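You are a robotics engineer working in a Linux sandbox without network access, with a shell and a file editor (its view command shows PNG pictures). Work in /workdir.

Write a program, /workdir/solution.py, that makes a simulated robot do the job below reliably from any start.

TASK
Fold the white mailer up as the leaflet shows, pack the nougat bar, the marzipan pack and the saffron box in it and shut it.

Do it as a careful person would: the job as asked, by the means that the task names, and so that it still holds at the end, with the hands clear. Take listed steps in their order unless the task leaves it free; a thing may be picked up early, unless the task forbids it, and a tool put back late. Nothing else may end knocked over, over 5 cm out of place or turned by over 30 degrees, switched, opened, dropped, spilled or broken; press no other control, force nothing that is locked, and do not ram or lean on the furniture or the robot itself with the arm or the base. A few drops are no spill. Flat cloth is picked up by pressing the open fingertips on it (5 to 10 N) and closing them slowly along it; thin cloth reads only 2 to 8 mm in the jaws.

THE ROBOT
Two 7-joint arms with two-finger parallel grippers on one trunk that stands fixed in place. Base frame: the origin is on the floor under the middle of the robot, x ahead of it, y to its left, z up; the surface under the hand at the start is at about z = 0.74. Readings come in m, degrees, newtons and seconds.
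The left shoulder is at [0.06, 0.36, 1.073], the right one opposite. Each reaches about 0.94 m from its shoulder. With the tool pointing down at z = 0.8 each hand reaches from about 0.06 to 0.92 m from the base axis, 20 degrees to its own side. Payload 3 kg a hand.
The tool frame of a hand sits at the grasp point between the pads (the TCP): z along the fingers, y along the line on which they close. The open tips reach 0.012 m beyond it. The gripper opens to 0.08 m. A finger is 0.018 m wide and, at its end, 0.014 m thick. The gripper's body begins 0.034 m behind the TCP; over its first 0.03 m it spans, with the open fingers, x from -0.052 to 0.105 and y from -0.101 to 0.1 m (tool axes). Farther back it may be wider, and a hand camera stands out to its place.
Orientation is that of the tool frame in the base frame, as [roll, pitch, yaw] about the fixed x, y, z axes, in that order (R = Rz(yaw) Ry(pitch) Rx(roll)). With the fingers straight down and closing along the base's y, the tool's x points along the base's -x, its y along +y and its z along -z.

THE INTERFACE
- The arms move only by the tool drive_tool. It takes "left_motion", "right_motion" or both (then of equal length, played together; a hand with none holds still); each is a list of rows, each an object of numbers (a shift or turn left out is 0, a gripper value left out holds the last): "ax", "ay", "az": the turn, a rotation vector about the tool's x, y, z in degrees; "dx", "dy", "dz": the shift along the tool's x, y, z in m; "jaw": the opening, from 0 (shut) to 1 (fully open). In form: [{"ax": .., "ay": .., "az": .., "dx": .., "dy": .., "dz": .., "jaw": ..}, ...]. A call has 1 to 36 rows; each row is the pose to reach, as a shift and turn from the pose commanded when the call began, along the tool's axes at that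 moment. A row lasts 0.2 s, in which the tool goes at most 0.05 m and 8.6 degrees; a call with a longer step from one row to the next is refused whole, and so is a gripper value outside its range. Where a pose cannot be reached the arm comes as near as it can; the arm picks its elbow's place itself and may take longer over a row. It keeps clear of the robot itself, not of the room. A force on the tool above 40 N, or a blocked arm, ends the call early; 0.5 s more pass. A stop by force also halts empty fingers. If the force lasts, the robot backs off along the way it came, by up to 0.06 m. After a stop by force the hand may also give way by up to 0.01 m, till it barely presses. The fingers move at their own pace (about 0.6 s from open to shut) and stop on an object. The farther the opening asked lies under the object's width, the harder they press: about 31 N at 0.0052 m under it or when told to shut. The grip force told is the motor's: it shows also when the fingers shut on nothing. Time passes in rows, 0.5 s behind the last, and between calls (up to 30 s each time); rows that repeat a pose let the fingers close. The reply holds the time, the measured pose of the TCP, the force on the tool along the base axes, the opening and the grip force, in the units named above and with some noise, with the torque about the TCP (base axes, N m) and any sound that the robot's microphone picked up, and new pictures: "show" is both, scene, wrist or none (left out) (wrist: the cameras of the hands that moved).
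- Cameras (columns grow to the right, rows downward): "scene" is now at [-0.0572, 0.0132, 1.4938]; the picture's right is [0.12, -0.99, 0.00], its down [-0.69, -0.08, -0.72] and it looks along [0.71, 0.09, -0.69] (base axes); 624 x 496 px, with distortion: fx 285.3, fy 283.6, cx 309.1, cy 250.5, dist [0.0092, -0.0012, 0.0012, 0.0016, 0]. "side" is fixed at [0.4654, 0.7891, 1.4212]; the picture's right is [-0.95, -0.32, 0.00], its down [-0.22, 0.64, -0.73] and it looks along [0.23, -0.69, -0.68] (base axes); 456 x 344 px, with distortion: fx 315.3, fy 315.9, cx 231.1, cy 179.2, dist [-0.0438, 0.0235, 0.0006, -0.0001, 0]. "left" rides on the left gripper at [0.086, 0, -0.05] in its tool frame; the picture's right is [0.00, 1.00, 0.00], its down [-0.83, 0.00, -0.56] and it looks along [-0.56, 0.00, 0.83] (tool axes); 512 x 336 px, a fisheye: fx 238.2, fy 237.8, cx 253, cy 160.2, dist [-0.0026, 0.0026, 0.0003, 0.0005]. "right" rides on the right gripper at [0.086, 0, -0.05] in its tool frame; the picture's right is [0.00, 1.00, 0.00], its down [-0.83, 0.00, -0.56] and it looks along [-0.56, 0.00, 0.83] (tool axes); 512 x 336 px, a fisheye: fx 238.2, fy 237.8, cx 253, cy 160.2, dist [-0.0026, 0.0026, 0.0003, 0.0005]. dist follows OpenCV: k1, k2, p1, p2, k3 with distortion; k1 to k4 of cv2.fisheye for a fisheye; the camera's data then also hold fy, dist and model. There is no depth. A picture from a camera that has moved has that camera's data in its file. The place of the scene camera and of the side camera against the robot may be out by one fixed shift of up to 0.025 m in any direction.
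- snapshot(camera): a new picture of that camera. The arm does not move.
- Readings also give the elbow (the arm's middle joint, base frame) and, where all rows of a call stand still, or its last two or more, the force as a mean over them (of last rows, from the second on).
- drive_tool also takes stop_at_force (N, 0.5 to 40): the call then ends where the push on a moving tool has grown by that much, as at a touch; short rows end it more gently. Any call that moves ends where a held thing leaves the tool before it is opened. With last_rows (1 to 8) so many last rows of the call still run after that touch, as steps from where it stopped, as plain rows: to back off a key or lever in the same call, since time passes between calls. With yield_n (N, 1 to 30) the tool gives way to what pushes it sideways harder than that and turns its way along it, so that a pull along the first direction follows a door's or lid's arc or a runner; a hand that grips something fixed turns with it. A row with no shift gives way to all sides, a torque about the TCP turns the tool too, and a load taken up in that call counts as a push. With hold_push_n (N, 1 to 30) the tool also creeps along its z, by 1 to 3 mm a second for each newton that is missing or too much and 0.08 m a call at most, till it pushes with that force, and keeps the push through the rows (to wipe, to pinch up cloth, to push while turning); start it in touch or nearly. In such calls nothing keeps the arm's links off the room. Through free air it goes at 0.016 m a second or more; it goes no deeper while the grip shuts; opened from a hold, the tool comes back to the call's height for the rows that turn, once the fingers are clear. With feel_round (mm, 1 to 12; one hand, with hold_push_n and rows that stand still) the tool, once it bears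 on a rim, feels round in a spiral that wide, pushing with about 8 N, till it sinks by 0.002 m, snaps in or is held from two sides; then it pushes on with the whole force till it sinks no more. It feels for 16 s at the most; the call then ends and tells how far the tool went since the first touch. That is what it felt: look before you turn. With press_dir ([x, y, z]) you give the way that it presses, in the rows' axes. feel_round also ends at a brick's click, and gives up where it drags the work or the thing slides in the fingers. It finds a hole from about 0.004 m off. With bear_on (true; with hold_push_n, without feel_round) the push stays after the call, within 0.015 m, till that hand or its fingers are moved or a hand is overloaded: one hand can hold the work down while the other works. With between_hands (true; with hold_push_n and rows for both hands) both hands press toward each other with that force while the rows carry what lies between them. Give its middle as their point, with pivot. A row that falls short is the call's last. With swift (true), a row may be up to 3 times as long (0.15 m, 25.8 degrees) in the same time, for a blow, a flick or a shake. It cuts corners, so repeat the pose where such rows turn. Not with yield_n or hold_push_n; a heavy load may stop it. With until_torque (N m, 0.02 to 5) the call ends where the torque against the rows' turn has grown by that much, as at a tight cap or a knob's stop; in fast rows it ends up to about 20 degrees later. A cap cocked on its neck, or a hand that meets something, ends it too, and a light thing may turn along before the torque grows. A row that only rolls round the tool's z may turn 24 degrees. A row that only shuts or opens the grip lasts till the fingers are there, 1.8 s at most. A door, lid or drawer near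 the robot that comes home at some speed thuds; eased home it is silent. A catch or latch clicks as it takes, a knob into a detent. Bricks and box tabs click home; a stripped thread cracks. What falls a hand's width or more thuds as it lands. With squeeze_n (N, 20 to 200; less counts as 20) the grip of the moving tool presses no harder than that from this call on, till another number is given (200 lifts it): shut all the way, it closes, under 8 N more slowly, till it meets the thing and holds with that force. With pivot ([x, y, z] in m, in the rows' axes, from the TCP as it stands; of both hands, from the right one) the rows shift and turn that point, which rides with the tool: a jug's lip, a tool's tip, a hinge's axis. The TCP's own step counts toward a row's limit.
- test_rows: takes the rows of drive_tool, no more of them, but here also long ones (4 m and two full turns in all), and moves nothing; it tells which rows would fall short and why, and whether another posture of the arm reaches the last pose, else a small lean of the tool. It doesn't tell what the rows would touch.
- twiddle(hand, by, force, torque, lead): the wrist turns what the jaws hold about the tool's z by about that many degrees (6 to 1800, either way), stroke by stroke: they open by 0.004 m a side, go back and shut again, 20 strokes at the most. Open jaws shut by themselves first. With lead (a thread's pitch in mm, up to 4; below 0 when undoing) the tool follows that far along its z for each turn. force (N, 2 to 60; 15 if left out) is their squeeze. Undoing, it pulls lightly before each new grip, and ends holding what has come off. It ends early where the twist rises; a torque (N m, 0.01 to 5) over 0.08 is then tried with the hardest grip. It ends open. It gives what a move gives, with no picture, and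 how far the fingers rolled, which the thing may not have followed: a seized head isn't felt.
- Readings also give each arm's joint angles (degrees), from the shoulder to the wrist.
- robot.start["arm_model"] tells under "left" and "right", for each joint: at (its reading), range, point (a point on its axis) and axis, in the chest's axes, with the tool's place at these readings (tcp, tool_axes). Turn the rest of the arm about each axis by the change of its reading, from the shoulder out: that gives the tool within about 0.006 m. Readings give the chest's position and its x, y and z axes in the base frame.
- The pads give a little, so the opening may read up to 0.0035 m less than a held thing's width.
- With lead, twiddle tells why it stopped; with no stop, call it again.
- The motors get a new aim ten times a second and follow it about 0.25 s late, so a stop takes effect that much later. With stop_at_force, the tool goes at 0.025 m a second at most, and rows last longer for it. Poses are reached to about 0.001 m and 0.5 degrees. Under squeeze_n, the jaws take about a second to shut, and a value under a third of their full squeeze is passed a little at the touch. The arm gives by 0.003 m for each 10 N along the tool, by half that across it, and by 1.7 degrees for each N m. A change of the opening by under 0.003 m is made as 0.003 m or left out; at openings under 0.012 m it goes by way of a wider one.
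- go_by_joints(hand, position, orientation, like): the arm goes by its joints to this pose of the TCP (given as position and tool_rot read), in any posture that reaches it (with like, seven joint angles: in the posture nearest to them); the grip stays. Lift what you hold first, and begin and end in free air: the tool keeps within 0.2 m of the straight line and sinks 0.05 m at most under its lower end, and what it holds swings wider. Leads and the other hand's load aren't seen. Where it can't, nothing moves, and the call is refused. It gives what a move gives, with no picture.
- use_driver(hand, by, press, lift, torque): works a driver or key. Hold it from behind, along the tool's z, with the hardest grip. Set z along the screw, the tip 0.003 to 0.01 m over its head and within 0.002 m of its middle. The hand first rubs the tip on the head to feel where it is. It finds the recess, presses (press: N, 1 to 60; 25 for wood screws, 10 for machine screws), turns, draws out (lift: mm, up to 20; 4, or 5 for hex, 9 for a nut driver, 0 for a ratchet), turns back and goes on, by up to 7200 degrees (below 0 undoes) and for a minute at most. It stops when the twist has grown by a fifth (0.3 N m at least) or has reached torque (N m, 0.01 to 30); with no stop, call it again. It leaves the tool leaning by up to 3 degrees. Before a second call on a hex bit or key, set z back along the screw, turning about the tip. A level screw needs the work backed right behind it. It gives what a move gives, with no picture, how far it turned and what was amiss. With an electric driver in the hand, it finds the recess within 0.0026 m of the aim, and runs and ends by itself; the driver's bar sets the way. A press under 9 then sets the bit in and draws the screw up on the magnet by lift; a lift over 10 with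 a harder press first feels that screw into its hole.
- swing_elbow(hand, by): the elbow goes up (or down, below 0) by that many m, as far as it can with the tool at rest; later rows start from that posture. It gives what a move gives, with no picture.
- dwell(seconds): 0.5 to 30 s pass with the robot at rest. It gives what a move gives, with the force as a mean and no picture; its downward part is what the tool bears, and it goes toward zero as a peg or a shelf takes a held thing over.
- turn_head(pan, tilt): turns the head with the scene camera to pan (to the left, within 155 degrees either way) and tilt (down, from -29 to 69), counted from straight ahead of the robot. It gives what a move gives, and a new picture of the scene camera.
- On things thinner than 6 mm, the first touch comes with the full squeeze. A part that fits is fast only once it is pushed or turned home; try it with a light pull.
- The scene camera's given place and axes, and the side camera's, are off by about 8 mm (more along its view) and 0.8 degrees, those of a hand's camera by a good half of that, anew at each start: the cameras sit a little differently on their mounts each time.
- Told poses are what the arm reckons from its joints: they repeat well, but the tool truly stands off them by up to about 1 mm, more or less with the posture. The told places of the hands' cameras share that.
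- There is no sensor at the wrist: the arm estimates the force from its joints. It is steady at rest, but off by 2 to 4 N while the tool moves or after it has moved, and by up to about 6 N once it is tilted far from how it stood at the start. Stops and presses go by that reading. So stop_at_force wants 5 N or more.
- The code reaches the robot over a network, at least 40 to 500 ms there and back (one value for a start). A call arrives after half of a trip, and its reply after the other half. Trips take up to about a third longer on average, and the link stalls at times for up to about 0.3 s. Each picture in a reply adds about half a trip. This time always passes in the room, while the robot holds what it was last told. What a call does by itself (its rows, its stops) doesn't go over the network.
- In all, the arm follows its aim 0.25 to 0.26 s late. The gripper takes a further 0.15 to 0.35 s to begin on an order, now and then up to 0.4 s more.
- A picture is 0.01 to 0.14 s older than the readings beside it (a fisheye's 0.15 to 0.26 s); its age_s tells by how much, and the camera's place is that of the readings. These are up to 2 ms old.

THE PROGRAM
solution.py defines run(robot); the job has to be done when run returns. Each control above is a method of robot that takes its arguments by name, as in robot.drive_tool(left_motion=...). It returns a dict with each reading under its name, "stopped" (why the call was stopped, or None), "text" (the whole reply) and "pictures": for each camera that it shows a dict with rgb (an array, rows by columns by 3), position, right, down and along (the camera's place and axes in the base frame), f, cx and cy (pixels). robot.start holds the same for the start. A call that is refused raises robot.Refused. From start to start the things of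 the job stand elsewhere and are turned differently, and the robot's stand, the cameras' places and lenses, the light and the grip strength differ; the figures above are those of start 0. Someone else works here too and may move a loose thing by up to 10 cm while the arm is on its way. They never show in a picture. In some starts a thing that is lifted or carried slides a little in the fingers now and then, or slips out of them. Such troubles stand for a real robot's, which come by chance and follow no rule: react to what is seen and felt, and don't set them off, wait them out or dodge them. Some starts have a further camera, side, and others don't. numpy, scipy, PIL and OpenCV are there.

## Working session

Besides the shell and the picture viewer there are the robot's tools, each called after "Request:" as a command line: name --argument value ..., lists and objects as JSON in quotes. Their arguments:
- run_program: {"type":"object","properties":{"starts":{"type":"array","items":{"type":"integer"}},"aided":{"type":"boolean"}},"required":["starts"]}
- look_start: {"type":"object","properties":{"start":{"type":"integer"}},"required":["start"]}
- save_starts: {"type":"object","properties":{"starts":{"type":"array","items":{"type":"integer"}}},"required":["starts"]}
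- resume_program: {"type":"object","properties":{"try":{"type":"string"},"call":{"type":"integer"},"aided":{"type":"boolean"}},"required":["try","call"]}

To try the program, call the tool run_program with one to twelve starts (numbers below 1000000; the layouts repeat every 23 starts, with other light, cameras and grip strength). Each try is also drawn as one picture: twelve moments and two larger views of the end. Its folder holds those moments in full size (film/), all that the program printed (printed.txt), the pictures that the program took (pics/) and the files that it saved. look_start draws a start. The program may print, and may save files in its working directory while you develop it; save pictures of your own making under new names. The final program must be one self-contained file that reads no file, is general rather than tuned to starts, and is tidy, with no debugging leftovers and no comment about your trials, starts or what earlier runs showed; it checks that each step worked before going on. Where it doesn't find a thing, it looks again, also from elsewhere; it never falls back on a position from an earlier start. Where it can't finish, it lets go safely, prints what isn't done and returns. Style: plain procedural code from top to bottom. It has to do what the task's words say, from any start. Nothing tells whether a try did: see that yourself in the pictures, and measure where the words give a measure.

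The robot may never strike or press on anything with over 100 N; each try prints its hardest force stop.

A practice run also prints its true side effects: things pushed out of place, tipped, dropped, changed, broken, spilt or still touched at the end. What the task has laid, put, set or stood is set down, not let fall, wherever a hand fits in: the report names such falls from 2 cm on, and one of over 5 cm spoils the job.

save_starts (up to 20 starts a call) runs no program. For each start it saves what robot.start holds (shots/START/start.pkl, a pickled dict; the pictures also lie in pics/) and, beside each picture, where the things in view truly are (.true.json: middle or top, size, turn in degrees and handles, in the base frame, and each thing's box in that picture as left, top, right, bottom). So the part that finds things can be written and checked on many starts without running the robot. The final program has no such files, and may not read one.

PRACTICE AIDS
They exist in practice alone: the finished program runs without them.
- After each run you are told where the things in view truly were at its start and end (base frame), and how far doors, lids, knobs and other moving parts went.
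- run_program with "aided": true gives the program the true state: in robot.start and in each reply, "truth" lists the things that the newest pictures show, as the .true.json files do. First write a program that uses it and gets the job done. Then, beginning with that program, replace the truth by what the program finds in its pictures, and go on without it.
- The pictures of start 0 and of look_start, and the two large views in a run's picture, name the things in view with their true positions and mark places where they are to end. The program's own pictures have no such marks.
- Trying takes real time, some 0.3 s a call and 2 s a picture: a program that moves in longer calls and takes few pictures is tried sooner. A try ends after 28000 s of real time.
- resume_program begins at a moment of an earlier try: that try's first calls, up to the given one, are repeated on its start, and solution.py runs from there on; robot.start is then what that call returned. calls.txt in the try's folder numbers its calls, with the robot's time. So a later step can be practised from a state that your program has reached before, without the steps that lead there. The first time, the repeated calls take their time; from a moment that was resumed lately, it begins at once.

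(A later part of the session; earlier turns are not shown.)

```bash
cd /workdir && cat plan.py steps.py
```

```text
# ---------------------------------------------------------------- room to work

def distance_map(blocked):
    """Distance from each cell to the blocked ones; below 0 inside them."""
    return CELL * (ndimage.distance_transform_edt(~blocked) - ndimage.distance_transform_edt(blocked))


def largest(mask):
    labels, _ = ndimage.label(ndimage.binary_opening(mask, iterations=2))
    return labels == np.bincount(labels[labels > 0], minlength=2)[1:].argmax() + 1


def map_table(views):
    """Sort the table into free wood, the low tray, and everything else, which counts as tall."""
    i, j = np.moveaxis(np.clip(apply(inv(S['box']), GRID)[..., :2] + 300, 0, 599).astype(int), -1, 0)
    blank = ndimage.binary_dilation(PANEL_MAP[i, j] >= 0, iterations=3)
    votes = colour_seen(views, GRID, (0, 0), 0.11)
    sure = largest((votes > 0.7 * colour_seen(views, GRID, (0, 0), np.inf)) | blank)
    rows, columns = [np.flatnonzero(count > 0.35 * count.max()) for count in (sure.sum(1), sure.sum(0))]
    wood = (votes > 0) & largest((votes > 0) | blank)
    top = np.zeros_like(wood)
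    top[rows[0]:, columns[0]:columns[-1] + 1] = True
    green = top & ~wood & (colour_seen(views, GRID, (-0.31, -0.21), 0.07) > 0)
    tray = np.zeros(wood.shape, np.uint8)
    patch = np.argwhere(largest(ndimage.binary_closing(green, iterations=3)))
    if len(patch):
        cv2.fillConvexPoly(tray, cv2.boxPoints(cv2.minAreaRect(patch[:, ::-1])).round().astype(np.int32), 1)
    other = top & ~wood & ~blank & ~ndimage.binary_dilation(tray, iterations=3)
    tall = ndimage.binary_opening(other, iterations=3)
    S['to_tall'], S['to_any'], S['to_edge'] = distance_map(tall), distance_map(tall | (tray > 0)), distance_map(~top)
    S['tray'] = GRID[tray > 0]


def least(name, places, points):
    """For each place of the box, the least value of a distance map under its points."""
    points = np.unique(np.round(np.reshape(points, (-1, 3))[:, :2] / 8) * 8, axis=0)
    cells = (places[:, :2, :2] @ points.T + places[:, :2, 3:] - GRID[0, 0, :2, None]) / CELL + 0.5
    i, j = [np.clip(cells[:, k].astype(int), 0, GRID.shape[k] - 1) for k in (0, 1)]
    return S[name][i, j].min(1, initial=999)


def lack(value, wanted, scale):
    return (np.maximum(wanted - value, 0) / scale) ** 2


def unit(vectors):
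    return vectors / np.linalg.norm(vectors, axis=-1, keepdims=True)


def posture(hand, poses):
    """With the elbow up: points along the arm, the wrist's distance from the shoulder, and its three joints."""
    shoulder, axis = SHOULDERS[hand], poses[..., :3, 2]
    hub = poses[..., :3, 3] - 222 * axis
    wrist = hub
    for _ in range(4):
        span = np.linalg.norm(wrist - shoulder, axis=-1, keepdims=True)
        line = (wrist - shoulder) / span
        across = unit(np.cross(Z, line))
        droop = np.degrees(np.arccos(np.clip((span ** 2 + 392.8 ** 2 - 326.6 ** 2) / (2 * span * 392.8), -1, 1))) + 12.1
        forearm = cos(droop) * line + sin(droop) * np.cross(across, line)
        hinge = unit(np.cross(forearm, axis))
        wrist = hub - 88 * np.cross(axis, hinge)
    twist = np.arctan2((np.cross(across, hinge) * forearm).sum(-1), (across * hinge).sum(-1))
    roll = np.arctan2((poses[..., :3, 0] * hinge).sum(-1), (poses[..., :3, 1] * hinge).sum(-1))
    bend = np.arccos((forearm * axis).sum(-1))
    roll = np.degrees(roll) * -np.sign(shoulder[1])
    points = np.stack([wrist, hub, hub + 100 * axis] + [wrist - back * forearm for back in (70, 140, 210)], -2)
    return points, span[..., 0], np.degrees(twist), np.degrees(bend), (roll + 225) % 360 - 225


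def strain(hand, poses):
    """0 for poses that the arm reaches at ease; about 1 where it gets tight."""
    points, span, twist, bend, roll = posture(hand, poses)
    wrist = points[..., 0, :]
    far_shoulder = np.linalg.norm(wrist - SHOULDERS[hand] * (1, -1, 1), axis=-1)
    return (lack(-span, -670, 35) + lack(-span, -700, 3) + lack(span, 350, 30) + lack(-np.abs(twist), -95, 20) + lack(bend, 25, 10)
            + lack(-bend, -150, 15) + lack(-np.abs(roll + 45), -145, 20) + lack(wrist[..., 0], 250, 30)
            + lack(far_shoulder, 320, 30))


def crowding(places, scene):
    """For each place of the box: over 1 where the arms come too near each other."""
    left, right = [posture(hand, places[:, None] @ np.array(scene[hand]))[0] for hand in HANDS.values()]
    gaps = np.linalg.norm(left[:, :, None, :, None] - right[:, None, :, None], axis=-1).min((1, 2, 3, 4))
    return lack(gaps, 175, 20) + lack(gaps, 150, 4)


HAND_POINTS = np.array([(0, y, 0) for y in (-40, 0, 40)] + [(105, 0, -46), (105, 0, -85)]
                       + [(x, y, z) for x in (-31, 31) for y in (-100, -50, 0, 50, 100) for z in (-46, -112)]
                       + [(60 * cos(a), 60 * sin(a), z) for a in range(0, 360, 45) for z in (-170, -260)])


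def shape(angles, pose=np.eye(4)):
    chosen = np.arange(len(EDGE_PANEL))
    return on_edges(stacked_frames(pose, angles), chosen, np.full(len(chosen), CARD / 2))


def trouble_at(places, scenes, card, resting, proven=None):
    """How bad each place of the box is for the card's points and the hands' poses; resting points need the table.

    A scene holds poses that the hands take at the same time. Only the strain beyond that at a proven place counts.
    """
    points = np.vstack([card] + [apply(T, HAND_POINTS) for scene in scenes for poses in scene.values() for T in poses])
    low = least('to_any', places, points[points[:, 2] < 34])
    high = np.min([least('to_tall', places, points[(points[:, 2] > z) & (points[:, 2] < z + 100)]) + 0.2 * max(z, 0)
                   for z in (-10, 90, 190)], axis=0)
    cost = (lack(low, 25, 15) + lack(low, 10, 3) + lack(high, 40, 20) + lack(high, 15, 4)
            + lack(least('to_edge', places, [(u, v, 0) for u, v in resting]), 20, 8))
    for scene in scenes:
        for hand, poses in scene.items():
            borne = 0 if proven is None else strain(hand, proven @ np.array(poses))
            cost += np.maximum(strain(hand, places[:, None] @ np.array(poses)) - borne, 0).max(1)
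        if len(scene) == 2:
            cost += crowding(places, scene)
    return cost


def best_place(liked, yaws, *needs, reach=180):
    """The place nearest to the liked one (x, y, yaw) that meets the needs."""
    steps = np.arange(-reach, reach + 1, 12)
    changes = np.array([(x, y, yaw - liked[2]) for x in steps for y in steps for yaw in yaws])
    places = np.array([level((0, 0), yaw) for yaw in yaws] * len(steps) ** 2)
    places[:, :2, 3] = changes[:, :2] + liked[:2]
    proven = level(liked, liked[2]) if len(yaws) > 1 else None
    cost = np.concatenate([trouble_at(part, *needs, proven) for part in np.array_split(places, len(yaws))])
    return places[np.argmin(cost + ((changes / (90, 120, 30)) ** 2).sum(1))]

# ---------------------------------------------------------------- surveying

def survey():
    """Find the flat blank from three sides with each hand, which also calibrates their cameras, and map the table."""
    for aside in (0, 90, -90):
        views = []
        for x, y, camera, lean in ((500, 0, 180, 0), (600, 40, 100, 15), (650, -20, 15, 0)):
            swing({'left': tool((x, aside + 360 + y, TABLE + 290), camera, lean, camera),
                   'right': tool((x, aside - 100 - y, TABLE + 290), -camera, lean, -camera)}, jaw={'left': 0, 'right': 0})
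            views += [picture('left'), picture('right')]
        if find_flat_blank(views) > 1.1 and fit_mailer(views, calibrate=True) > 0.8:
            S['box'], S['angles'] = level(S['box'][:2, 3], heading(S['box'])), dict(FLAT)
            map_table(views + [picture(hand, S['robot'].start['pictures'][hand]) for hand in HANDS.values()])
            return
        S['mounts'] = {}
    raise Trouble('the flat mailer was not found')


def locate(hand, ranges=None):
    """Look at the box from where the hand is; failing that, from above it."""
    if look(hand, ranges=ranges):
        return
    start = S[hand]
    for u, v in ((0, 0), (60, -60), (-60, -60)):
        swing({hand: tool(apply(S['box'], (u, v, 260)) + 70 * start[:3, 0] * (1, 1, 0), heading(start))}, 260)
        if look(hand, ranges=ranges):
            return swing({hand: start}, 260)
    raise Trouble('the mailer is not where it should be')


def slide(hand, goal):
    """Slide the box by the hand that holds it, round what stands in the way."""
    hold, start = local(hand), S['box']
    angle = (heading(goal) - heading(start) + 120) % 360 - 120
    count = int(max(abs(angle) / 15, np.linalg.norm(goal[:2, 3] - start[:2, 3]) / 60)) + 1
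    way = []
    for t in np.arange(1, count) / count:
        yaw = heading(start) + t * angle
        way.append(best_place((*(start[:2, 3] * (1 - t) + goal[:2, 3] * t), yaw), [yaw], [{hand: [hold]}],
                              shape(S['angles']), [(0, 0)], reach=96))
    move({hand: [shift(0, 0, 2) @ place @ hold for place in [start] + way + [goal]] + [goal @ hold]}, step=25, twist=6)
    S['box'] = goal


# ---------------------------------------------------------------- the front wall

def pinch(u, skew=0, camera=0, v=-98.5):
    """A hand that pinches the front wall from its free edge, in flat coordinates."""
    return shift(u, v, CARD / 2) @ turn(Z, skew) @ tool((0, 0, 0), camera, 90, -90)


def front_hold(grasp, angle=90, roll=0, lift=0):
    """The hand on the raised front wall; the box may be rolled onto a side crease."""
    return shift(0, 0, lift) @ turn(Y, roll, (np.sign(roll) * 98.2, 0, 0)) @ crease('front', angle) @ grasp


def front_grasp():
    """Where the right hand has the upright front wall now."""
    return inv(front_hold(np.eye(4))) @ local('right')


def at_edge(side, u, v, z, lean=2.9, width=60, depth=0):
    """The pad of the outer finger is at the blank's front edge."""
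    return tool((u, v, z), 90 - 90 * side, lean, -90, (0, side * width / 2, -depth))


def on_lid(u, lean, toward, v=170):
    """Shut fingers on the lid. A hand that leans far has its camera on top."""
    return tool((u, v, 3), toward + 180 * (lean > 20), lean, toward)


def above(pose, height):
    return shift(0, 0, height) @ pose


def plan_scoop():
    """How far to push the blank back first, which hand takes its edge and where, and how the other holds the lid."""
    pushes = np.arange(0, 121, 30)
    places = np.array([S['box'] @ shift(0, push) for push in pushes])
    to_push = (pushes > 0) * (1 + trouble_at(places, [], shape({}), [(0, 0)])) + pushes / 100
    options = []
    for side, u, lean, toward in product(HANDS, (-70, -40, 40, 70), (18, 35), (0, 25, 50, 90)):
        holder = on_lid(np.clip(u, -40, 40), lean, 90 + side * toward)
        scene = {HANDS[-side]: [holder],
                 HANDS[side]: [at_edge(side, u, -150, 0), at_edge(side, u, -135, 9.5, 30, 80), at_edge(side, u, -78, 104),
                               at_edge(side, u, -51, 138, 38, 0, 20), front_hold(pinch(u, 0, 90 - 90 * side), 55)]}
        costs = trouble_at(places, [scene], np.zeros((1, 3)), [(u, -135), (u, 170)]) + to_push
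        options.append((costs.min() + (side < 0) + (abs(u) + lean) / 300, pushes[costs.argmin()], side, u, holder))
    return min(options, key=lambda option: option[0])[1:]


def push_blank(side, distance):
    """Push the flat blank toward its lid, with the finger's pad beside the notch."""
    hand = HANDS[side]
    work({hand: [at_edge(side, 17, -131, 60), at_edge(side, 17, -131, 8)]})
    work({hand: at_edge(side, 17, -131, 1.3)}, step=4)
    work({hand: at_edge(side, 17, distance - 123.5, 1.3)}, step=6)
    work({hand: at_edge(side, 17, distance - 130, 1.3)}, step=4)
    work({hand: at_edge(side, 17, distance - 133, 120)})
    S['box'] = S['box'] @ shift(0, distance)


def scoop(side, u, holder):
    """With the lid held down, lift the front edge by the pad, then go under it and pinch it."""
    def edge(*values):
        return at_edge(side, u, *values)

    def arc(angle, push=7.5):
        radius = 180 - push - 2 * (angle / 37) ** 2
        return edge(56.5 - radius * cos(angle), radius * sin(angle))

    hand, other = HANDS[side], HANDS[-side]
    work({hand: edge(-133, 10), other: above(holder, 37)})
    work({hand: [edge(-133, -0.3), edge(-121.5, -0.3)], other: above(holder, 9)}, step=3.5)
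    bear_on(other, 16)
    work({hand: [edge(-121.5, -2.5), edge(-116, -2.5)]}, step=1.5)
    work({hand: [arc(angle) for angle in np.r_[np.arange(-0.3, 10, 0.7), np.arange(11, 39, 1.3)]]})
    work({hand: [arc(38, -12), edge(-150, 90)]})
    work({hand: edge(-135, 40, 30, 80)}, jaw={hand: 80})
    work({hand: edge(-135, 9.5, 30, 80)}, step=10)
    if not work({hand: edge(-106, 9.5, 30, 80)}, stop_at_force=6):
        work({hand: edge(-51, 138, 38, 0, 20)}, step=8)
        grip(hand, 0, squeeze_n=40)
    lift_off(other, 110)
    return holds_card(hand)


def take_blank():
    """Pick up the front wall, and by it bring the blank to where there is room."""
    for _ in range(6):
        push, side, u, holder = plan_scoop()
        hand, other, expected = HANDS[side], HANDS[-side], S['box']
        swing({other: expected @ above(holder, 170), hand: expected @ at_edge(side, u, -133, 130)}, jaw={other: 0, hand: 60})
        if not look(hand, other):
            survey()
        elif np.linalg.norm(S['box'][:2, 3] - expected[:2, 3]) > 15:
            continue
        elif push:
            push_blank(side, push)
        elif scoop(side, u, holder):
            grasp = pinch(u, 0, 90 - 90 * side)
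            work({hand: front_hold(grasp, 55, lift=15)}, step=15)
            work({hand: [front_hold(grasp, angle, lift=-1) for angle in range(55, 91, 5)]}, step=5)
            S['angles'].update(floor=3, front=86, back=10)
            park(other)
            slide(hand, first_place())
            return let_go(hand, 90)
        else:
            lift_off(hand, 60)
    raise Trouble('the front wall could not be picked up')


def pinch_front(hand, grasp):
    hold = panel_frames(np.eye(4), S['angles'])['front'] @ grasp
    swing({hand: S['box'] @ hold @ shift(0, 0, -45)}, 125, jaw={hand: 34})
    work({hand: hold}, step=10)
    grip(hand, 0, squeeze_n=200)
    if not holds_card(hand):
        raise Trouble('the front wall was missed')


def let_go(hand, distance):
    grip(hand, 30)
    back_off(hand, distance)


def on_front(v, z):
    """The lower edge of the outer finger's pad."""
    return tool((40, v, z), 0, contact=(0, 17, 0))


def fold_front():
    """Press the front wall far over, so that it springs back to upright, and pinch it near its right end."""
    S['angles'].update(floor=8, front=50, back=9)
    over_front = tool((60, -90, 130), 0)
    swing({'left': S['box'] @ above(LID_HOLD, 150), 'right': S['box'] @ over_front}, jaw={'left': 0, 'right': 46})
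    look('left', 'right', ranges={'front': (35, 70)})
    work({'left': above(LID_HOLD, 37)})
    work({'left': above(LID_HOLD, 9)}, step=10)
    bear_on('left', 24)
    way = [on_front(v, z) for v, z in ((-72, 60), (-39, 56), (-9, 56))]
    for height in (25, 22, 19, 16):
        edge = apply(panel_frames(np.eye(4), S['angles'])['front'], (0, -123.5, 0))[1]
        work({'right': [on_front(edge - 15, 100), on_front(edge - 15, 62)]}, step=15)
        work({'right': way}, jaw={'right': 34}, step=8)
        work({'right': [on_front(2, height)] * 3}, step=2)
        deepest = measured('right')
        work({'right': way[::-1] + [on_front(-72, 95)]}, step=8)
        work({'right': over_front})
        S['angles'].update({'floor': 5, 'front': 86, 'back': 5, ('front ear', -1): -15, ('front ear', 1): -15})
        locate('right')
        _, v, z = apply(inv(S['box']) @ deepest, (0, 17, 0))
        if np.degrees(np.arctan2(z - CARD / 2, -56.5 - v)) > 151.3:
            break
    else:
        raise Trouble('the front wall does not fold')
    S['angles'].update(floor=5, front=89)
    pinch_front('right', CORNER[1])
    lift_off('left', 110)
    work({'right': front_hold(CORNER[1], lift=-1)}, step=5)
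    S['angles'].update(floor=0, front=89, back=4)


LID_HOLD = on_lid(30, 18, 90, 195)
CORNER = {1: pinch(68, 15), -1: pinch(-62, -22, 180, -100)}


# ---------------------------------------------------------------- the back wall

def under_wing(out, z):
    return tool((-105 - 0.707 * out, 191.5 + 0.707 * out, z), -135, 30, 135, (0, 40, 0))


def left_wing_hold(pitch, back, lid):
    return (turn(X, pitch, (0, -56.5, 1.5)) @ crease('back', back) @ crease('lid', lid) @ shift(-105, 193, 1.5)
            @ tool((0, 0, 0), -135, 90, 135))


BACK_FOLD = [(22, 18, 3), (0, 60, -10), (0, 105, -55), (0, 135, -88), (0, 70, -43)]


def first_place():
    scenes = [{'right': [on_front(2, 25)], 'left': [LID_HOLD]},
              {'right': [front_hold(CORNER[1])], 'left': [under_wing(55, 11)] + [left_wing_hold(*stage) for stage in BACK_FOLD]}]
    return best_place((570, 80, -20), range(-60, 41, 10), scenes, shape({'front': 90}), [(0, -40), (40, 0), (20, 170)])


def fold_back():
    """Pinch the lid's left wing and fold the back wall over with it."""
    swing({'left': S['box'] @ under_wing(55, 110)}, jaw={'left': 80})
    look('left', 'right')
    grasp = front_grasp()
    work({'left': under_wing(55, 25), 'right': front_hold(grasp, 85, roll=10)})
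    work({'left': [under_wing(55, 11), under_wing(22, 11)]}, step=6)
    work({'right': front_hold(grasp, 85)}, twist=4)
    work({'left': left_wing_hold(*BACK_FOLD[0])}, step=10, twist=4)
    grip('left', 0, squeeze_n=40)
    if holds_card('left'):
        work({'left': [left_wing_hold(*stage) for stage in route(BACK_FOLD, 5)]}, step=15, twist=5)
    if not holds_card('left'):
        raise Trouble('the wing was missed')
    let_go('left', 130)
    work({'right': front_hold(grasp)})
    S['angles'].update(front=90, back=52, lid=-38)


# ---------------------------------------------------------------- the left side

def left_pad(out, v, z, camera, lean=0):
    """The inner face of the open outer finger; camera is 0 outward and 90 toward the front."""
    return tool((-out, v, z), 180 + camera, lean, 180, (0, 40, 0))


def left_tips(out, v, z=34, lean=0, camera=0):
    return tool((-out, v, z), 180 + camera, lean, 90)


LEFT_BACK_EAR = [left_pad(*point) for point in (
    (175, 108, 29, 45, 18), (136, 104, 29, 45, 18), (134, 68, 30, 45, 15), (124, 42, 32, 55, 8), (108, 28, 32, 75, 3),
    (92, 26, 32, 90), (70, 33, 32, 90))]
LEFT_FRONT_EAR = [left_tips(*point) for point in (
    (128, -106, 34, 12), (135, -80, 34, 8), (133, -45, 34, 4), (112, -28), (88, -22), (68, -26))]
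OPEN_BACK = {'front': 90, 'back': 52, 'lid': -38}


def second_place():
    scenes = [{'right': [front_hold(CORNER[1])], 'left': LEFT_BACK_EAR[::2] + LEFT_FRONT_EAR[::2]}]
    return best_place((620, 90, -75), range(-105, -44, 10), scenes, shape(OPEN_BACK), [(-110, -30), (-110, 30), (20, 0)])


def ears_in(hand, side):
    ears = [('front ear', side), ('back ear', side)]
    S['angles'].update(dict.fromkeys(ears, 72))
    locate(hand, dict.fromkeys(ears, (-24, 72)))
    return min(S['angles'][ear] for ear in ears) > 40


def fold_left_ears():
    swing({'left': S['box'] @ left_pad(185, 108, 150, 45, 18)}, 150, jaw={'left': 80})
    look('left', 'right')
    work({'left': left_pad(175, 108, 45, 45, 18)})
    work({'left': LEFT_BACK_EAR}, step=8, twist=6)
    work({'left': [left_pad(120, 20, 32, 90), left_pad(125, 10, 90, 90)]}, step=12)
    grip('left', 0)
    work({'left': [left_tips(135, -50, 100, 6, 50), left_tips(128, -106, 90, 12)]})
    work({'left': LEFT_FRONT_EAR}, step=8)
    work({'left': [left_tips(70, -18), left_tips(70, -15, 90)]}, step=10)
    work({'left': left_tips(130, 0, 170)})
    ears_in('left', -1)
    park('left')


def prebend_left():
    """Roll the box onto its left wall, which then stays far enough up for a finger to go under it."""
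    work({'right': [front_hold(front_grasp(), roll=-angle) for angle in route([0, 60, 0], 5)]})
    S['angles']['outer', -1] = 20


FLAP_GRASP = shift(45, 268, 1.5) @ tool((0, 0, 0), 170, 90, 80)
FLAP_FOLD = [(89, -14, 3), (89, -50, 10), (89, -105, 58), (89, -112, 108), (89, -55, 55)]


def flap_hold(back, lid, flap=0, grasp=FLAP_GRASP):
    return crease('back', back) @ crease('lid', lid) @ crease('flap', flap) @ grasp


def under_flap(out, below, angles):
    place = apply(panel_frames(np.eye(4), angles)['flap'], (45 + 0.17 * out, 268 + out, 0))
    return tool(place - below * Z, 170, 30, 80, (0, 40, 0))


def under_side(side, angle, lean=20, extra=0):
    return tool((side * (98.2 + 138 * cos(angle) + extra), -5, 1.5 + 138 * sin(angle)), 270, lean, 90 - 90 * side,
                (0, side * 14, -18))


def astride_side(side, z, lean=0, out=95):
    return tool((side * out, -5, z), 270, lean, 90 - 90 * side)


def third_place():
    scenes = [{'right': [front_hold(CORNER[1]), under_side(-1, 17, extra=25), under_side(-1, 55)],
               'left': [under_flap(65, 20, OPEN_BACK), flap_hold(72, -27)]},
              {'right': [astride_side(-1, 25)], 'left': [flap_hold(*stage) for stage in FLAP_FOLD]},
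              {'right': [front_hold(CORNER[1], roll=-angle) for angle in (30, 60)]}]
    return best_place((565, 30, -15), range(-35, 46, 10), scenes, shape(OPEN_BACK), [(-130, 0), (60, 0)])


def take_flap():
    """Pinch the flap, so that the lid steers the back wall."""
    swing({'left': S['box'] @ under_flap(65, -90, OPEN_BACK)}, 220, jaw={'left': 80})
    look('left', 'right', ranges={'lid': (-55, -20)})
    work({'left': [under_flap(65, 20, S['angles']), under_flap(3, 20, S['angles'])]}, step=15)
    work({'left': flap_hold(72, -27)}, step=10, twist=4)
    grip('left', 0, squeeze_n=200)
    if not holds_card('left'):
        raise Trouble('the flap was missed')
    S['angles'].update(back=72, lid=-27)


def raise_side(hand, side, start):
    work({hand: [under_side(side, angle) for angle in np.linspace(start, 55, 6)]
          + [under_side(side, angle, 15) for angle in np.linspace(60, 90, 6)]}, step=10)


def roll_in(hand, side):
    """Sweep the inner wall over the ears with the inner finger, and squeeze and press it until its tabs click."""
    def over(out, z, lean=15):
        return tool((side * out, -5, z), 270, lean, 90 - 90 * side, (0, side * 32, 0))

    work({hand: over(107, 118)}, jaw={hand: 50})
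    work({hand: [over(95 + 50 * cos(angle), 71 + 50 * sin(angle)) for angle in range(105, 181, 15)]}, step=10)
    work({hand: [over(54, 50, 8), over(56, 29, 0)]}, step=8)
    work({hand: astride_side(side, 29, out=92)}, jaw={hand: 30}, step=2, squeeze_n=200)
    for _ in range(5):
        work({hand: [astride_side(side, 29)] * 3}, jaw={hand: 8.5})
        if opening(hand) > 11:
            work({hand: [astride_side(side, 30, 7), astride_side(side, 29)]}, twist=2)
        if opening(hand) < 11:
            work({hand: astride_side(side, 15)}, step=1.5)
            if 'click' in S['reply']['text']:
                S['angles'].update({(name, side): 90 for name in ('front ear', 'back ear', 'outer', 'top', 'inner')})
                work({hand: astride_side(side, 28)}, jaw={hand: 25})
                work({hand: astride_side(side, 24)}, step=1.5)
                return grip(hand, 0)
        work({hand: astride_side(side, 29)}, jaw={hand: 24})
    raise Trouble('the tabs of the %s wall did not click in' % HANDS[side])


def close_left_side():
    let_go('right', 50)
    swing({'right': S['box'] @ shift(0, 0, 80) @ under_side(-1, 17, extra=25)}, jaw={'right': 0})
    look('right', ranges={('outer', -1): (0, 35)})
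    grasp = inv(flap_hold(72, -27, 0, np.eye(4))) @ local('left')
    work({'right': [under_side(-1, 17, extra=25), under_side(-1, 17)]}, step=10)
    raise_side('right', -1, 17)
    work({'left': [flap_hold(*stage, 0, grasp) for stage in legs((72, -27), (92, -12), 3)]}, step=10)
    roll_in('right', -1)
    S['angles'].update(front=87, back=90, lid=-13)
    look('right', 'left')


def fold_flap():
    grasp = inv(flap_hold(*FLAP_FOLD[0], np.eye(4))) @ local('left')
    work({'left': [flap_hold(*stage, grasp) for stage in route(FLAP_FOLD, 5)]}, step=15, twist=5)
    let_go('left', 70)
    S['angles'].update(front=88, back=89, lid=-55, flap=52)
    look('left', ranges={'lid': (-80, -20)})
    park('left')


# ---------------------------------------------------------------- the right side

def right_tips(u, v, z=42, lean=10, forward=0):
    return shift(u, v, z) @ turn(X, forward) @ tool((0, 0, 0), 270, lean, 0)


RIGHT_BACK_EAR = [right_tips(*point) for point in (
    (195, 76, 44, 20, 12), (137, 74, 44, 20, 12), (136, 45, 42, 15, 8), (124, 26, 42, 10, 3), (102, 16), (80, 18), (68, 32), (68, 43))]
RIGHT_FRONT_EAR = [right_tips(*point) for point in (
    (135, -95), (140, -60), (134, -40), (122, -25), (102, -16), (80, -18), (68, -32), (68, -43))]


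def fourth_place():
    scenes = [{'right': [astride_side(-1, 24), front_hold(CORNER[-1], roll=-10)]},
              {'right': [front_hold(CORNER[-1])],
               'left': RIGHT_BACK_EAR[::3] + RIGHT_FRONT_EAR[::3] + [under_side(1, 21, extra=25), under_side(1, 55), astride_side(1, 24)]}]
    return best_place((580, 150, 100), range(70, 141, 10), scenes, shape(S['angles']), [(-98, 0), (95, 0)])


def close_right_side():
    let_go('right', 100)
    locate('right', {'lid': (-80, -20)})
    pinch_front('right', CORNER[-1])
    travel('left', S['box'] @ right_tips(200, 0, 200, 20))
    grip('left', 0)
    look('left')
    grasp = front_grasp()
    work({'left': [right_tips(200, 76, 130, 20, 12), RIGHT_BACK_EAR[0]]})
    work({'left': RIGHT_BACK_EAR}, step=8)
    work({'left': [right_tips(68, 15), right_tips(68, 0, 85), right_tips(135, -95, 85)]}, step=15)
    work({'left': RIGHT_FRONT_EAR}, step=8)
    work({'left': [right_tips(68, -15), right_tips(68, -10, 100), right_tips(170, -10, 150)]}, step=15)
    ears_in('left', 1)
    work({'left': shift(0, 0, 80) @ under_side(1, 21, extra=25)})
    work({'right': front_hold(grasp, roll=-10)}, twist=3)
    work({'left': [under_side(1, 21, extra=25), under_side(1, 21)]}, step=10)
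    work({'right': front_hold(grasp)}, twist=3)
    raise_side('left', 1, 21)
    roll_in('left', 1)
    let_go('right', 60)
    move({'right': shift(0, -150, 60) @ S['right']})
    park('right')
```

```bash
cd /workdir && cat close.py job.py dev.py
```

```text
# ---------------------------------------------------------------- packing

# name: length, width, height; then how it is laid in: the tips' place, the camera's side, the lean and its direction
GOODS = {'marzipan pack': ((100, 50, 18), ((-33, 3, 20), 270, 11, 45)),
         'saffron box': ((60, 42, 17), ((38, 3, 20), 270, 11, 135)),
         'nougat bar': ((120, 45, 17), ((0, 7, 36), 0, 12, -90))}


def find_good(view, name, near, reach):
    """The frame on top of a good, searched for in the level plane through near; None if it is not there."""
    length, width, height = GOODS[name][0]
    corners = np.array([(-1, -1), (1, -1), (1, 1), (-1, 1)]) * (length / 2, width / 2)
    yaws = range(0, 180, 6)
    for cell, reach in ((2.5, reach + 80), (1, 90)):
        grid = near + np.stack(np.broadcast_arrays(*np.mgrid[-reach:reach:cell, -reach:reach:cell], 0), -1)
        tint, light = sample(view, 'tint', grid), sample(view, 'light', grid)
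        filled = np.nan_to_num(light, nan=np.nanmedian(view['light']))
        lit = filled - ndimage.gaussian_filter(filled, 40 / cell)
        cream = (np.linalg.norm(tint - (-0.16, -0.22), axis=-1) < 0.1) & (lit > 0.08)
        red, purple = (tint[..., 0] > 0.12) & (tint[..., 1] < 0.02) & (tint[..., 1] > -0.35), tint[..., 1] < -0.47
        evidence = {'marzipan pack': red * (lit > -0.9) + 0.6 * cream - purple, 'nougat bar': 1.0 * cream - red - purple,
                    'saffron box': purple * (lit > -0.9) + 0.6 * cream}[name]
        score, index, yaw = best_match(evidence, [corners], yaws, cell, 8)
        near, yaws = grid[index], np.arange(yaw - 6, yaw + 6.1, 1.5)
    S['score'] = score
    return shift(near) @ turn(Z, yaw) if score > 0.42 else None


def on_tray(place):
    return least('to_any', level(place, 0)[None], [(0, 0, 0)])[0] < 0


def good_grasp(top, name):
    """The easier of the two ways round to grasp a good across its width, 4 mm above its underside."""
    poses = [tool((*top[:2, 3], TABLE + 4 + 6 * on_tray(top[:2, 3])), heading(top) + half) for half in (0, 180)]
    return min(poses, key=lambda T: strain('right', T) + abs(heading(T) % 360 - 210) / 200)


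def search_good(name):
    """Look for a good over the tray, then over the rest of the table."""
    middle = S['tray'].mean(0) if len(S['tray']) else GRID[90, 110]
    for x, y in (middle[:2], middle[:2] - (100, 0), (middle[:2] + S['box'][:2, 3]) / 2, S['box'][:2, 3]):
        swing({'right': tool((np.clip(x - 50, 400, 680), y, TABLE + 220), 180)}, 200)
        top = find_good(picture('right'), name, np.array([x, y, TABLE + 6 + GOODS[name][0][2]]), 220)
        if top is not None:
            return top
    raise Trouble('the %s was not found' % name)


def pick(name):
    """Grasp a good and lift it a little; False if it is not in the hand then."""
    _, width, height = GOODS[name][0]
    grasp = good_grasp(search_good(name), name)
    for _ in range(4):
        swing({'right': shift(0, 0, 100) @ grasp}, 100, jaw={'right': width + 18})
        top = find_good(picture('right'), name, grasp[:3, 3] + (height - 4) * Z, 60)
        if top is None:
            return False
        before, grasp = grasp, good_grasp(top, name)
        if np.linalg.norm(grasp[:3, 3] - before[:3, 3]) < 12:
            break
    swing({'right': shift(0, 0, 24) @ grasp})
    if not move({'right': grasp}, stop_at_force=7):
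        grip('right', 0, squeeze_n=20)
        if abs(opening('right') - width) < 5:
            move({'right': shift(0, 0, 30) @ grasp}, step=20)
            return abs(opening('right') - width) < 5
        grip('right', width + 18)
    lift_off('right', 100)
    return False


def lay_in(name):
    """Bring the held good into the box and let it go there; False if it was lost on the way."""
    (_, width, height), (place, camera, lean, toward) = GOODS[name]
    goal = tool(place, camera, lean, toward)
    swing({'right': S['box'] @ tool((*place[:2], 100), camera)}, 100, step=25, twist=6)
    if abs(opening('right') - width) > 5:
        return False
    work({'right': shift(0, 0, 62) @ goal})
    work({'right': goal}, stop_at_force=7)
    grip('right', width + 7)
    work({'right': [shift(0, 0, 70) @ goal, tool((*place[:2], 150), camera)]})
    return True


def pack():
    for name in GOODS:
        for _ in range(5):
            if pick(name):
                if lay_in(name):
                    break
        else:
            raise Trouble('the %s could not be packed' % name)
        locate('right')


# ---------------------------------------------------------------- shutting

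def wing_hold(side, lid, wing):
    return (crease('back', 89) @ crease('lid', lid) @ crease(('wing', side), wing)
            @ shift(114 * side, 180, 1.5) @ tool((0, 0, 0), 38 * side - 90, 90, 90 - 52 * side))


def astride_wing(side, lid, out, behind=0, skew=25, up=77):
    """One finger lies behind the lid, the other holds the wing square to it."""
    T = turn(X, -0.45 * (lid + 10)) @ turn(Y, side * skew) @ tool((0, 0, 0), side * 40 - 90, 90, 90 - side * 50)
    ahead = np.sign(T[2, 1])
    front, rear = [apply(T, [(x, ahead * k * (20 + y), -z) for x in (-9, 9) for y in (0, 14) for z in (0, 18)])
                   for k in (1, -1)]
    place = (side * (88.5 + out - (side * front[:, 0]).min()), 123.5 + up - front[:, 1].mean(), -behind - rear[:, 2].max())
    return crease('back', 89) @ crease('lid', lid) @ shift(np.array(place)) @ T


def last_place():
    scenes = [{hand: [wing_hold(side, -34, 0) @ shift(0, 0, -60), wing_hold(side, 50, 0), astride_wing(side, -8, 80, 6, 0),
                      astride_wing(side, 50, 0)] for side, hand in HANDS.items()}, {'left': [astride_side(1, 24)]},
              {'left': [wing_hold(-1, -25, 0)], 'right': [wing_hold(1, -25, 105)]},
              {'left': [wing_hold(-1, -25, 105)], 'right': [wing_hold(1, -25, 35)]}]
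    return best_place((570, 100, -90), range(-130, -49, 10), scenes, shape(S['angles']), [(-80, -25), (80, -25), (0, 40)])


def both_jaws(width):
    return dict.fromkeys(HANDS.values(), width)


def fold_wings():
    """Pinch both wings, bend the lid forward and back with them, and fold each in turn."""
    swing({hand: S['box'] @ shift(0, 0, 60) @ wing_hold(side, -34, 0) @ shift(0, 0, -70) for side, hand in HANDS.items()},
          200, jaw=both_jaws(80))
    look('left', 'right')
    work({hand: [wing_hold(side, -34, 0) @ shift(0, 0, -60), wing_hold(side, -34, 0)] for side, hand in HANDS.items()}, step=15)
    move({hand: [S[hand]] * 2 for hand in HANDS.values()}, jaw=both_jaws(0), squeeze_n=200)
    if not (holds_card('left') and holds_card('right')):
        raise Trouble('a wing was missed')
    stages = route([(-34, 0, 0), (50, 0, 0), (-25, 0, 0), (-25, 0, 105), (-25, 0, 35), (-25, 105, 35), (-8, 48, 48)], 5)
    work({hand: [wing_hold(side, stage[0], stage[1 + (side > 0)]) for stage in stages] for side, hand in HANDS.items()},
         step=15, twist=5)
    move({hand: [S[hand]] * 2 for hand in HANDS.values()}, jaw=both_jaws(40))
    move({hand: S[hand] @ shift(0, 0, -70) for hand in HANDS.values()})
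    S['angles'].update({'lid': -5, 'flap': 51, ('wing', -1): 48, ('wing', 1): 48})
    look('left', 'right')


def crush_flap():
    """Fold the flap flat against the upright lid between the fingers, so that it stays square."""
    upright = crease('back', 89) @ crease('lid', -5)

    def on_flap(flap):
        return tool(apply(upright @ crease('flap', flap), (0, 277, 0)) + 28 * Y, 0)

    def astride(width):
        return tool(apply(upright, (0, 200, 0)) + (4 - width / 2) * Y, 0)

    start = local('right')
    move({'left': S['left'] @ shift(0, 0, -45), 'right': shift(0, 0, 60) @ S['right']}, jaw={'right': 56})
    work({'right': shift(0, 0, 40) @ on_flap(50)})
    work({'right': [on_flap(flap) for flap in range(50, 131, 10)]}, step=6)
    for width in (44, 34, 24, 56):
        work({'right': [astride(width)] * 2}, jaw={'right': width})
    work({'right': shift(0, 0, 100) @ astride(56)}, step=15)
    work({'right': [shift(0, 0, 60) @ start, start]})
    S['angles'].update(lid=0.1, flap=85)


def tuck_wings():
    """Squeeze the wings square and tip the lid forward until they are inside the side walls."""
    def both(points, **options):
        work({hand: [astride_wing(side, *point) for point in points] for side, hand in HANDS.items()}, **options)

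    both([(-7, 80, 6, 0)], jaw=both_jaws(40))
    look('left', 'right')
    start = min(S['angles']['lid'] - 2, -7)
    both([(start, 80, 6, 0), (start, 45, 6, 0)], step=15)
    both([(start, 20, 6, 0), (start, -1, 4, 0)], step=3)
    both([(start, -1, 4, 12), (start, -1, 3, 25)], twist=3)
    both([(lid, -1, 0, 25, 77 - 0.12 * lid) for lid in range(5, 51, 5)], step=4)
    both([(50, 4, 0, 25, 71)], step=2)
    leave_wing(1)
    S['angles'].update({'lid': 44, ('wing', -1): 88, ('wing', 1): 88})


def leave_wing(side):
    work({HANDS[side]: [astride_wing(side, 50, 30, 4, 25, 73), shift(0, 0, 40) @ astride_wing(side, 50, 70, 4, 25, 75)]}, step=15)


def tuck_flap():
    """With one finger on the lid and one on the flap, steer the flap in behind the front wall."""
    def on_flap(flap, lid=46):
        front = apply(crease('back', 90) @ crease('lid', 46) @ crease('flap', flap), (12, 268, 0))
        return turn(X, lid - 46, (0, 56.5, 68.5)) @ tool(front, 0, 5, 270, (0, 21, 0))

    def behind_edge(lid):
        return tool(apply(crease('back', 90) @ crease('lid', lid), (12, 192, 0)) - 30 * Y, 0)

    move({'right': shift(0, 0, 30) @ S['right']}, jaw={'right': 42})
    work({'right': shift(0, 0, 40) @ on_flap(75)})
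    look('right')
    work({'right': [on_flap(flap) for flap in (75, 85, 95)]}, step=5)
    leave_wing(-1)
    back_off('left', 60)
    work({'right': [on_flap(flap) for flap in (102, 109, 114, 119)]}, step=3)
    work({'right': [on_flap(119, lid) for lid in (50, 55, 60, 64, 67)]}, step=4)
    work({'right': behind_edge(69)}, jaw={'right': 60}, twist=5)
    work({'right': [behind_edge(lid) for lid in (75, 80, 85)]}, step=2)
    move({'right': S['right'] @ shift(0, 0, -40)}, step=10)


def press_lid():
    work({'right': tool((0, -35, 120), 0)}, jaw={'right': 0})
    work({'right': tool((0, -35, 66), 0)}, step=2.5)
    work({'right': tool((0, -35, 160), 0)}, step=10)
    S['angles'].update(lid=90, flap=90)
    work({'right': tool((40, -70, 200), 300)})
    locate('right', {'lid': (45, 93)})


# ---------------------------------------------------------------- the job

def set_left_ears():
    slide('right', second_place())
    fold_left_ears()


def set_left_side():
    slide('right', third_place())
    prebend_left()
    take_flap()
    close_left_side()
    fold_flap()


def set_right_side():
    slide('right', fourth_place())
    close_right_side()


def turn_to_pack():
    slide('left', last_place())
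    let_go('left', 110)
    locate('left')
    move({'left': shift(0, 80, 40) @ S['left']})
    travel('left', tool((540, S['box'][1, 3] + 300, TABLE + 270), 130))


STEPS = [survey, take_blank, fold_front, fold_back, set_left_ears, set_left_side, set_right_side, turn_to_pack, pack,
         fold_wings, crush_flap, tuck_wings, tuck_flap, press_lid]


def setup(robot):
    S.update(robot=robot, reply=robot.start, wood={}, mounts={}, angles=dict(FLAT))
    S.update({hand: measured(hand) for hand in HANDS.values()})

# ---------------------------------------------------------------- development aids
import pickle,builtins,traceback,inspect,time
np.set_printoptions(precision=1,suppress=True,linewidth=200)
CREASES=[n for n in PANELS if n!='floor']
TN={'white mailer':'floor','front wall':'front','back wall':'back','lid':'lid','tuck flap':'flap'}
for sd,w in HANDS.items():
    for a,b in(('front ear','front ear'),('back ear','back ear'),('outer wall','outer'),('wall top','top'),('inner wall','inner'),('lid wing','wing')): TN[w+' '+a]=(b,sd)
MID={'floor':(0,0),'front':(0,-89.8),'back':(0,90.2),'lid':(0,178.4),'flap':(0,263),'front ear':(120,-88.6),'back ear':(120,88.6),'outer':(132,0),'top':(168.9,0),'inner':(205.2,0),'wing':(111.9,178.2)}
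def ab(n): return {'front':'FW','back':'BW','lid':'L','flap':'TF','floor':'B'}[n] if isinstance(n,str) else 'lr'[n[1]>0]+''.join(w[0] for w in n[0].split()).upper()
D=dict(calls=0,things={},tangles={n:0. for n in CREASES},tfloor=None,fresh=[],help=True,verbose=(),n=0)
I=lambda v:np.round(v).astype(int)
def truth(cams=''):
    for c in cams.split(): S['robot'].snapshot(camera=c)
    seen={}
    for t in D['fresh']:
        n=t['name'].replace('white mailer ','')
        if n in TN: seen[TN[n]]=t
        else: D['things'][n]=t
    A=D['tangles']
    for n,t in seen.items():
        if n!='floor': A[n]=t['now']
    ok=lambda n:n=='floor' or (n in seen and ok(PANELS[n][0]))
    F=panel_frames(np.eye(4),A); P=[];Q=[]
    for n,t in seen.items():
        if ok(n):
            m=MID[n] if isinstance(n,str) else (MID[n[0]][0]*n[1],MID[n[0]][1])
            P.append(apply(F[n],(m[0],m[1],1.5))); Q.append(np.array(t['centre'])*1000)
    D['tok']=len(P)>=3
    if len(P)>=3:
        P,Q=np.array(P),np.array(Q); R=Rotation.align_vectors(Q-Q.mean(0),P-P.mean(0))[0].as_matrix()
        T=np.eye(4); T[:3,:3]=R; T[:3,3]=Q.mean(0)-R@P.mean(0); D['tfloor']=T
    D['seen']=seen
    return D['tfloor'],dict(A)
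def flat(T): return level(T[:3,3],heading(T))
def log(*a):
    with open('log.txt','a') as f: builtins.print(D['calls'],*a,file=f)
def hands(): return ' '.join('%s%s F%s w%.0f'%(h[0],I((inv(S['box'])@measured(h))[:3,3]),I(S['box'][:3,:3].T@S['reply'][h+'_ft_force']),opening(h)) for h in HANDS.values())
def st(tag,cams='scene'):
    T,A=truth(cams); E=inv(S['box'])@T
    log(tag,hands(),'box',I(E[:3,3]),I(rotvec(E)),'|',' '.join('%s=%.0f'%(ab(n),A[n]) for n in CREASES if n in D['seen'] and abs(A[n])>1.5 and not (n not in('front','lid','flap',('wing',1),('wing',-1)) and abs(A[n]-90)<3)))
class Counter:
    def __init__(s,r): s.r=r; s.start=r.start; s.Refused=r.Refused
    def __getattr__(s,n):
        f=getattr(s.r,n)
        def g(*a,**k):
            D['calls']+=1; r=f(*a,**k)
            if n!='snapshot': D['fresh']=[]
            else: D['fresh']+=r.get('truth') or []
            if n!='snapshot':
                who=[f.function for f in inspect.stack(0)[1:8] if f.function not in('move','work','g','both','dmove')]
                S['reply']=r; extra=[l for l in r['text'].split('\n') if l.startswith('heard')]
                with open('moves.txt','a') as o: builtins.print(D['calls'],'/'.join(who[:2]),hands() if 'box' in S else '',*[I(r[h+'_joint angles']) for h in HANDS.values()],r['stopped'] or '',*extra,file=o)
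            return r
        return g
_move=move
def dmove(*a,**k):
    r=_move(*a,**k)
    if any(f.function in D['verbose'] for f in inspect.stack(0)[1:6]): st('  .','scene right')
    return r
move=dmove
_picture=picture
def picture(camera,data=None):
    v=_picture(camera,data); D.setdefault('views',[]).append(dict(camera=camera,data={k:v[k] for k in('position','right','down','along','f','fy','cx','cy','dist','model') if k in v},png=cv2.imencode('.png',v['rgb'])[1],opening=opening(camera) if camera in HANDS.values() else 0)); return v
def dump(tag,**k):
    D['n']+=1; pickle.dump(dict(views=D['views'],wood=S['wood'],mounts=S['mounts'],tfloor=D['tfloor'],tangles=dict(D['tangles']),seen=list(D['seen']),things=dict(D['things']),hands={h:(measured(h),opening(h)) for h in HANDS.values()},**k),open('look_%02d_%s.pkl'%(D['n'],tag),'wb')); D['views']=[]
_look=look
def look(*hs,ranges=None):
    D['views']=[]; box,angles=S['box'],dict(S['angles']); who=[f.function for f in inspect.stack(0)[1:4] if f.function!='locate'][0]
    t=time.process_time(); ok=_look(*hs,ranges=ranges); t=time.process_time()-t
    if not D['fresh']: log('look',who,ok); return ok
    T,A=truth('scene'); dump(who,box=box,angles=angles,ranges=ranges); rock=-rotvec(inv(flat(T))@T)[0]; L=flat(T@crease('floor',-max(rock,0))); E=inv(L)@S['box']; P=inv(L)@box
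    fit=sum(a for a,b in S['shown'].values()),sum(b for a,b in S['shown'].values())
    log(who,'ok' if ok else 'FAIL','%d/%d'%fit,'was',I(P[:2,3]),'%.0f'%heading(P),'err',E[:2,3],'%.1f'%heading(E),('tilt %s est %.0f'%(I(rotvec(inv(flat(T))@T)[:2]),S['angles']['floor']) if T[2,2]<0.9998 or abs(S['angles']['floor'])>1.5 else ''),'' if D['tok'] else 'STALE',
        ' '.join('%s=%.0f%s'%(ab(n),A[n],'(%+.0f)'%(S['angles'][n]-A[n]) if abs(S['angles'][n]-A[n])>2.5 else '') for n in CREASES if n in D['seen'] and (abs(S['angles'][n]-A[n])>2.5 or n in (ranges or{}) or (n in('front','lid') and abs(A[n])>2))),'t%.1f'%t if t>3 else '')
    if D['help'] and D['tok'] and (not ok or np.linalg.norm(E[:2,3])>4 or abs(heading(E))>2.5 or any(abs(S['angles'][n]-A[n])>8 for n in ranges or{} if n in D['seen'])):
        log('   HELPED'); S['box']=L; S['angles']=dict(S['angles'])|{'floor':rock*(rock>1.5)}|{n:A[n] for n in D['seen'] if n!='floor' and (angles[n] or n in (ranges or{}))}; return True
    return ok
_find=find_good
def find_good(view,name,near,reach):
    T=_find(view,name,near,reach)
    if D['fresh']:
        truth(); t=D['things'].get(name); D['views']=D['views'][-1:]; dump(name[:4],name=name,near=near,reach=reach)
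        if t: G=level(np.array(t['centre'])*1000,t['yaw']); log('good',name,'%.2f'%S['score'],I(np.array(t['centre'])*1000),None if T is None else ((inv(G)@T)[:2,3],round((heading(T)-t['yaw']+90)%180-90)))
    return T
_slide=slide
def slide(hand,goal): log('slide',I(goal[:2,3]),round(heading(goal))); _slide(hand,goal)
_plan=plan_scoop
def plan_scoop(): r=_plan(); log('plan',*r[:3],-r[3][:3,2]); return r
_map=map_table
def map_table(views):
    _map(views)
    if D['fresh']:
        T,A=truth(); dump('survey',box=S['box']); E=inv(flat(T))@S['box']; log('survey',I(T[:2,3]),round(heading(T)),'err',E[:2,3],'%.1f'%heading(E),*[np.r_[M[:3,3],rotvec(M)] for M in S['mounts'].values()])
def mark(name): pickle.dump(dict(S={k:v for k,v in S.items() if k not in('robot','reply')},D={k:v for k,v in D.items() if k in('calls','things','tangles','tfloor','n')}),open('mark_%s.pkl'%name,'wb'))
def play(robot,first=None,last=None,**options):
    D.update(options); names=[f.__name__ for f in STEPS]
    if first:
        import zlib; M=pickle.loads(zlib.decompress(SAVED)); S.update(M['S']); D.update(M['D']); S.update(robot=Counter(robot),reply=robot.start)
    else: setup(Counter(robot))
    try:
        for f in STEPS[names.index(first) if first else 0:names.index(last)+1 if last else None]:
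            if f is not STEPS[0]: mark(f.__name__)
            f()
        log('END')
    except (Trouble,robot.Refused) as e: log('TROUBLE in',f.__name__,str(e)[:300])
    except Exception: log('BUG',traceback.format_exc()[-900:])
    if robot.start.get('truth'): st('end','scene left right')
```

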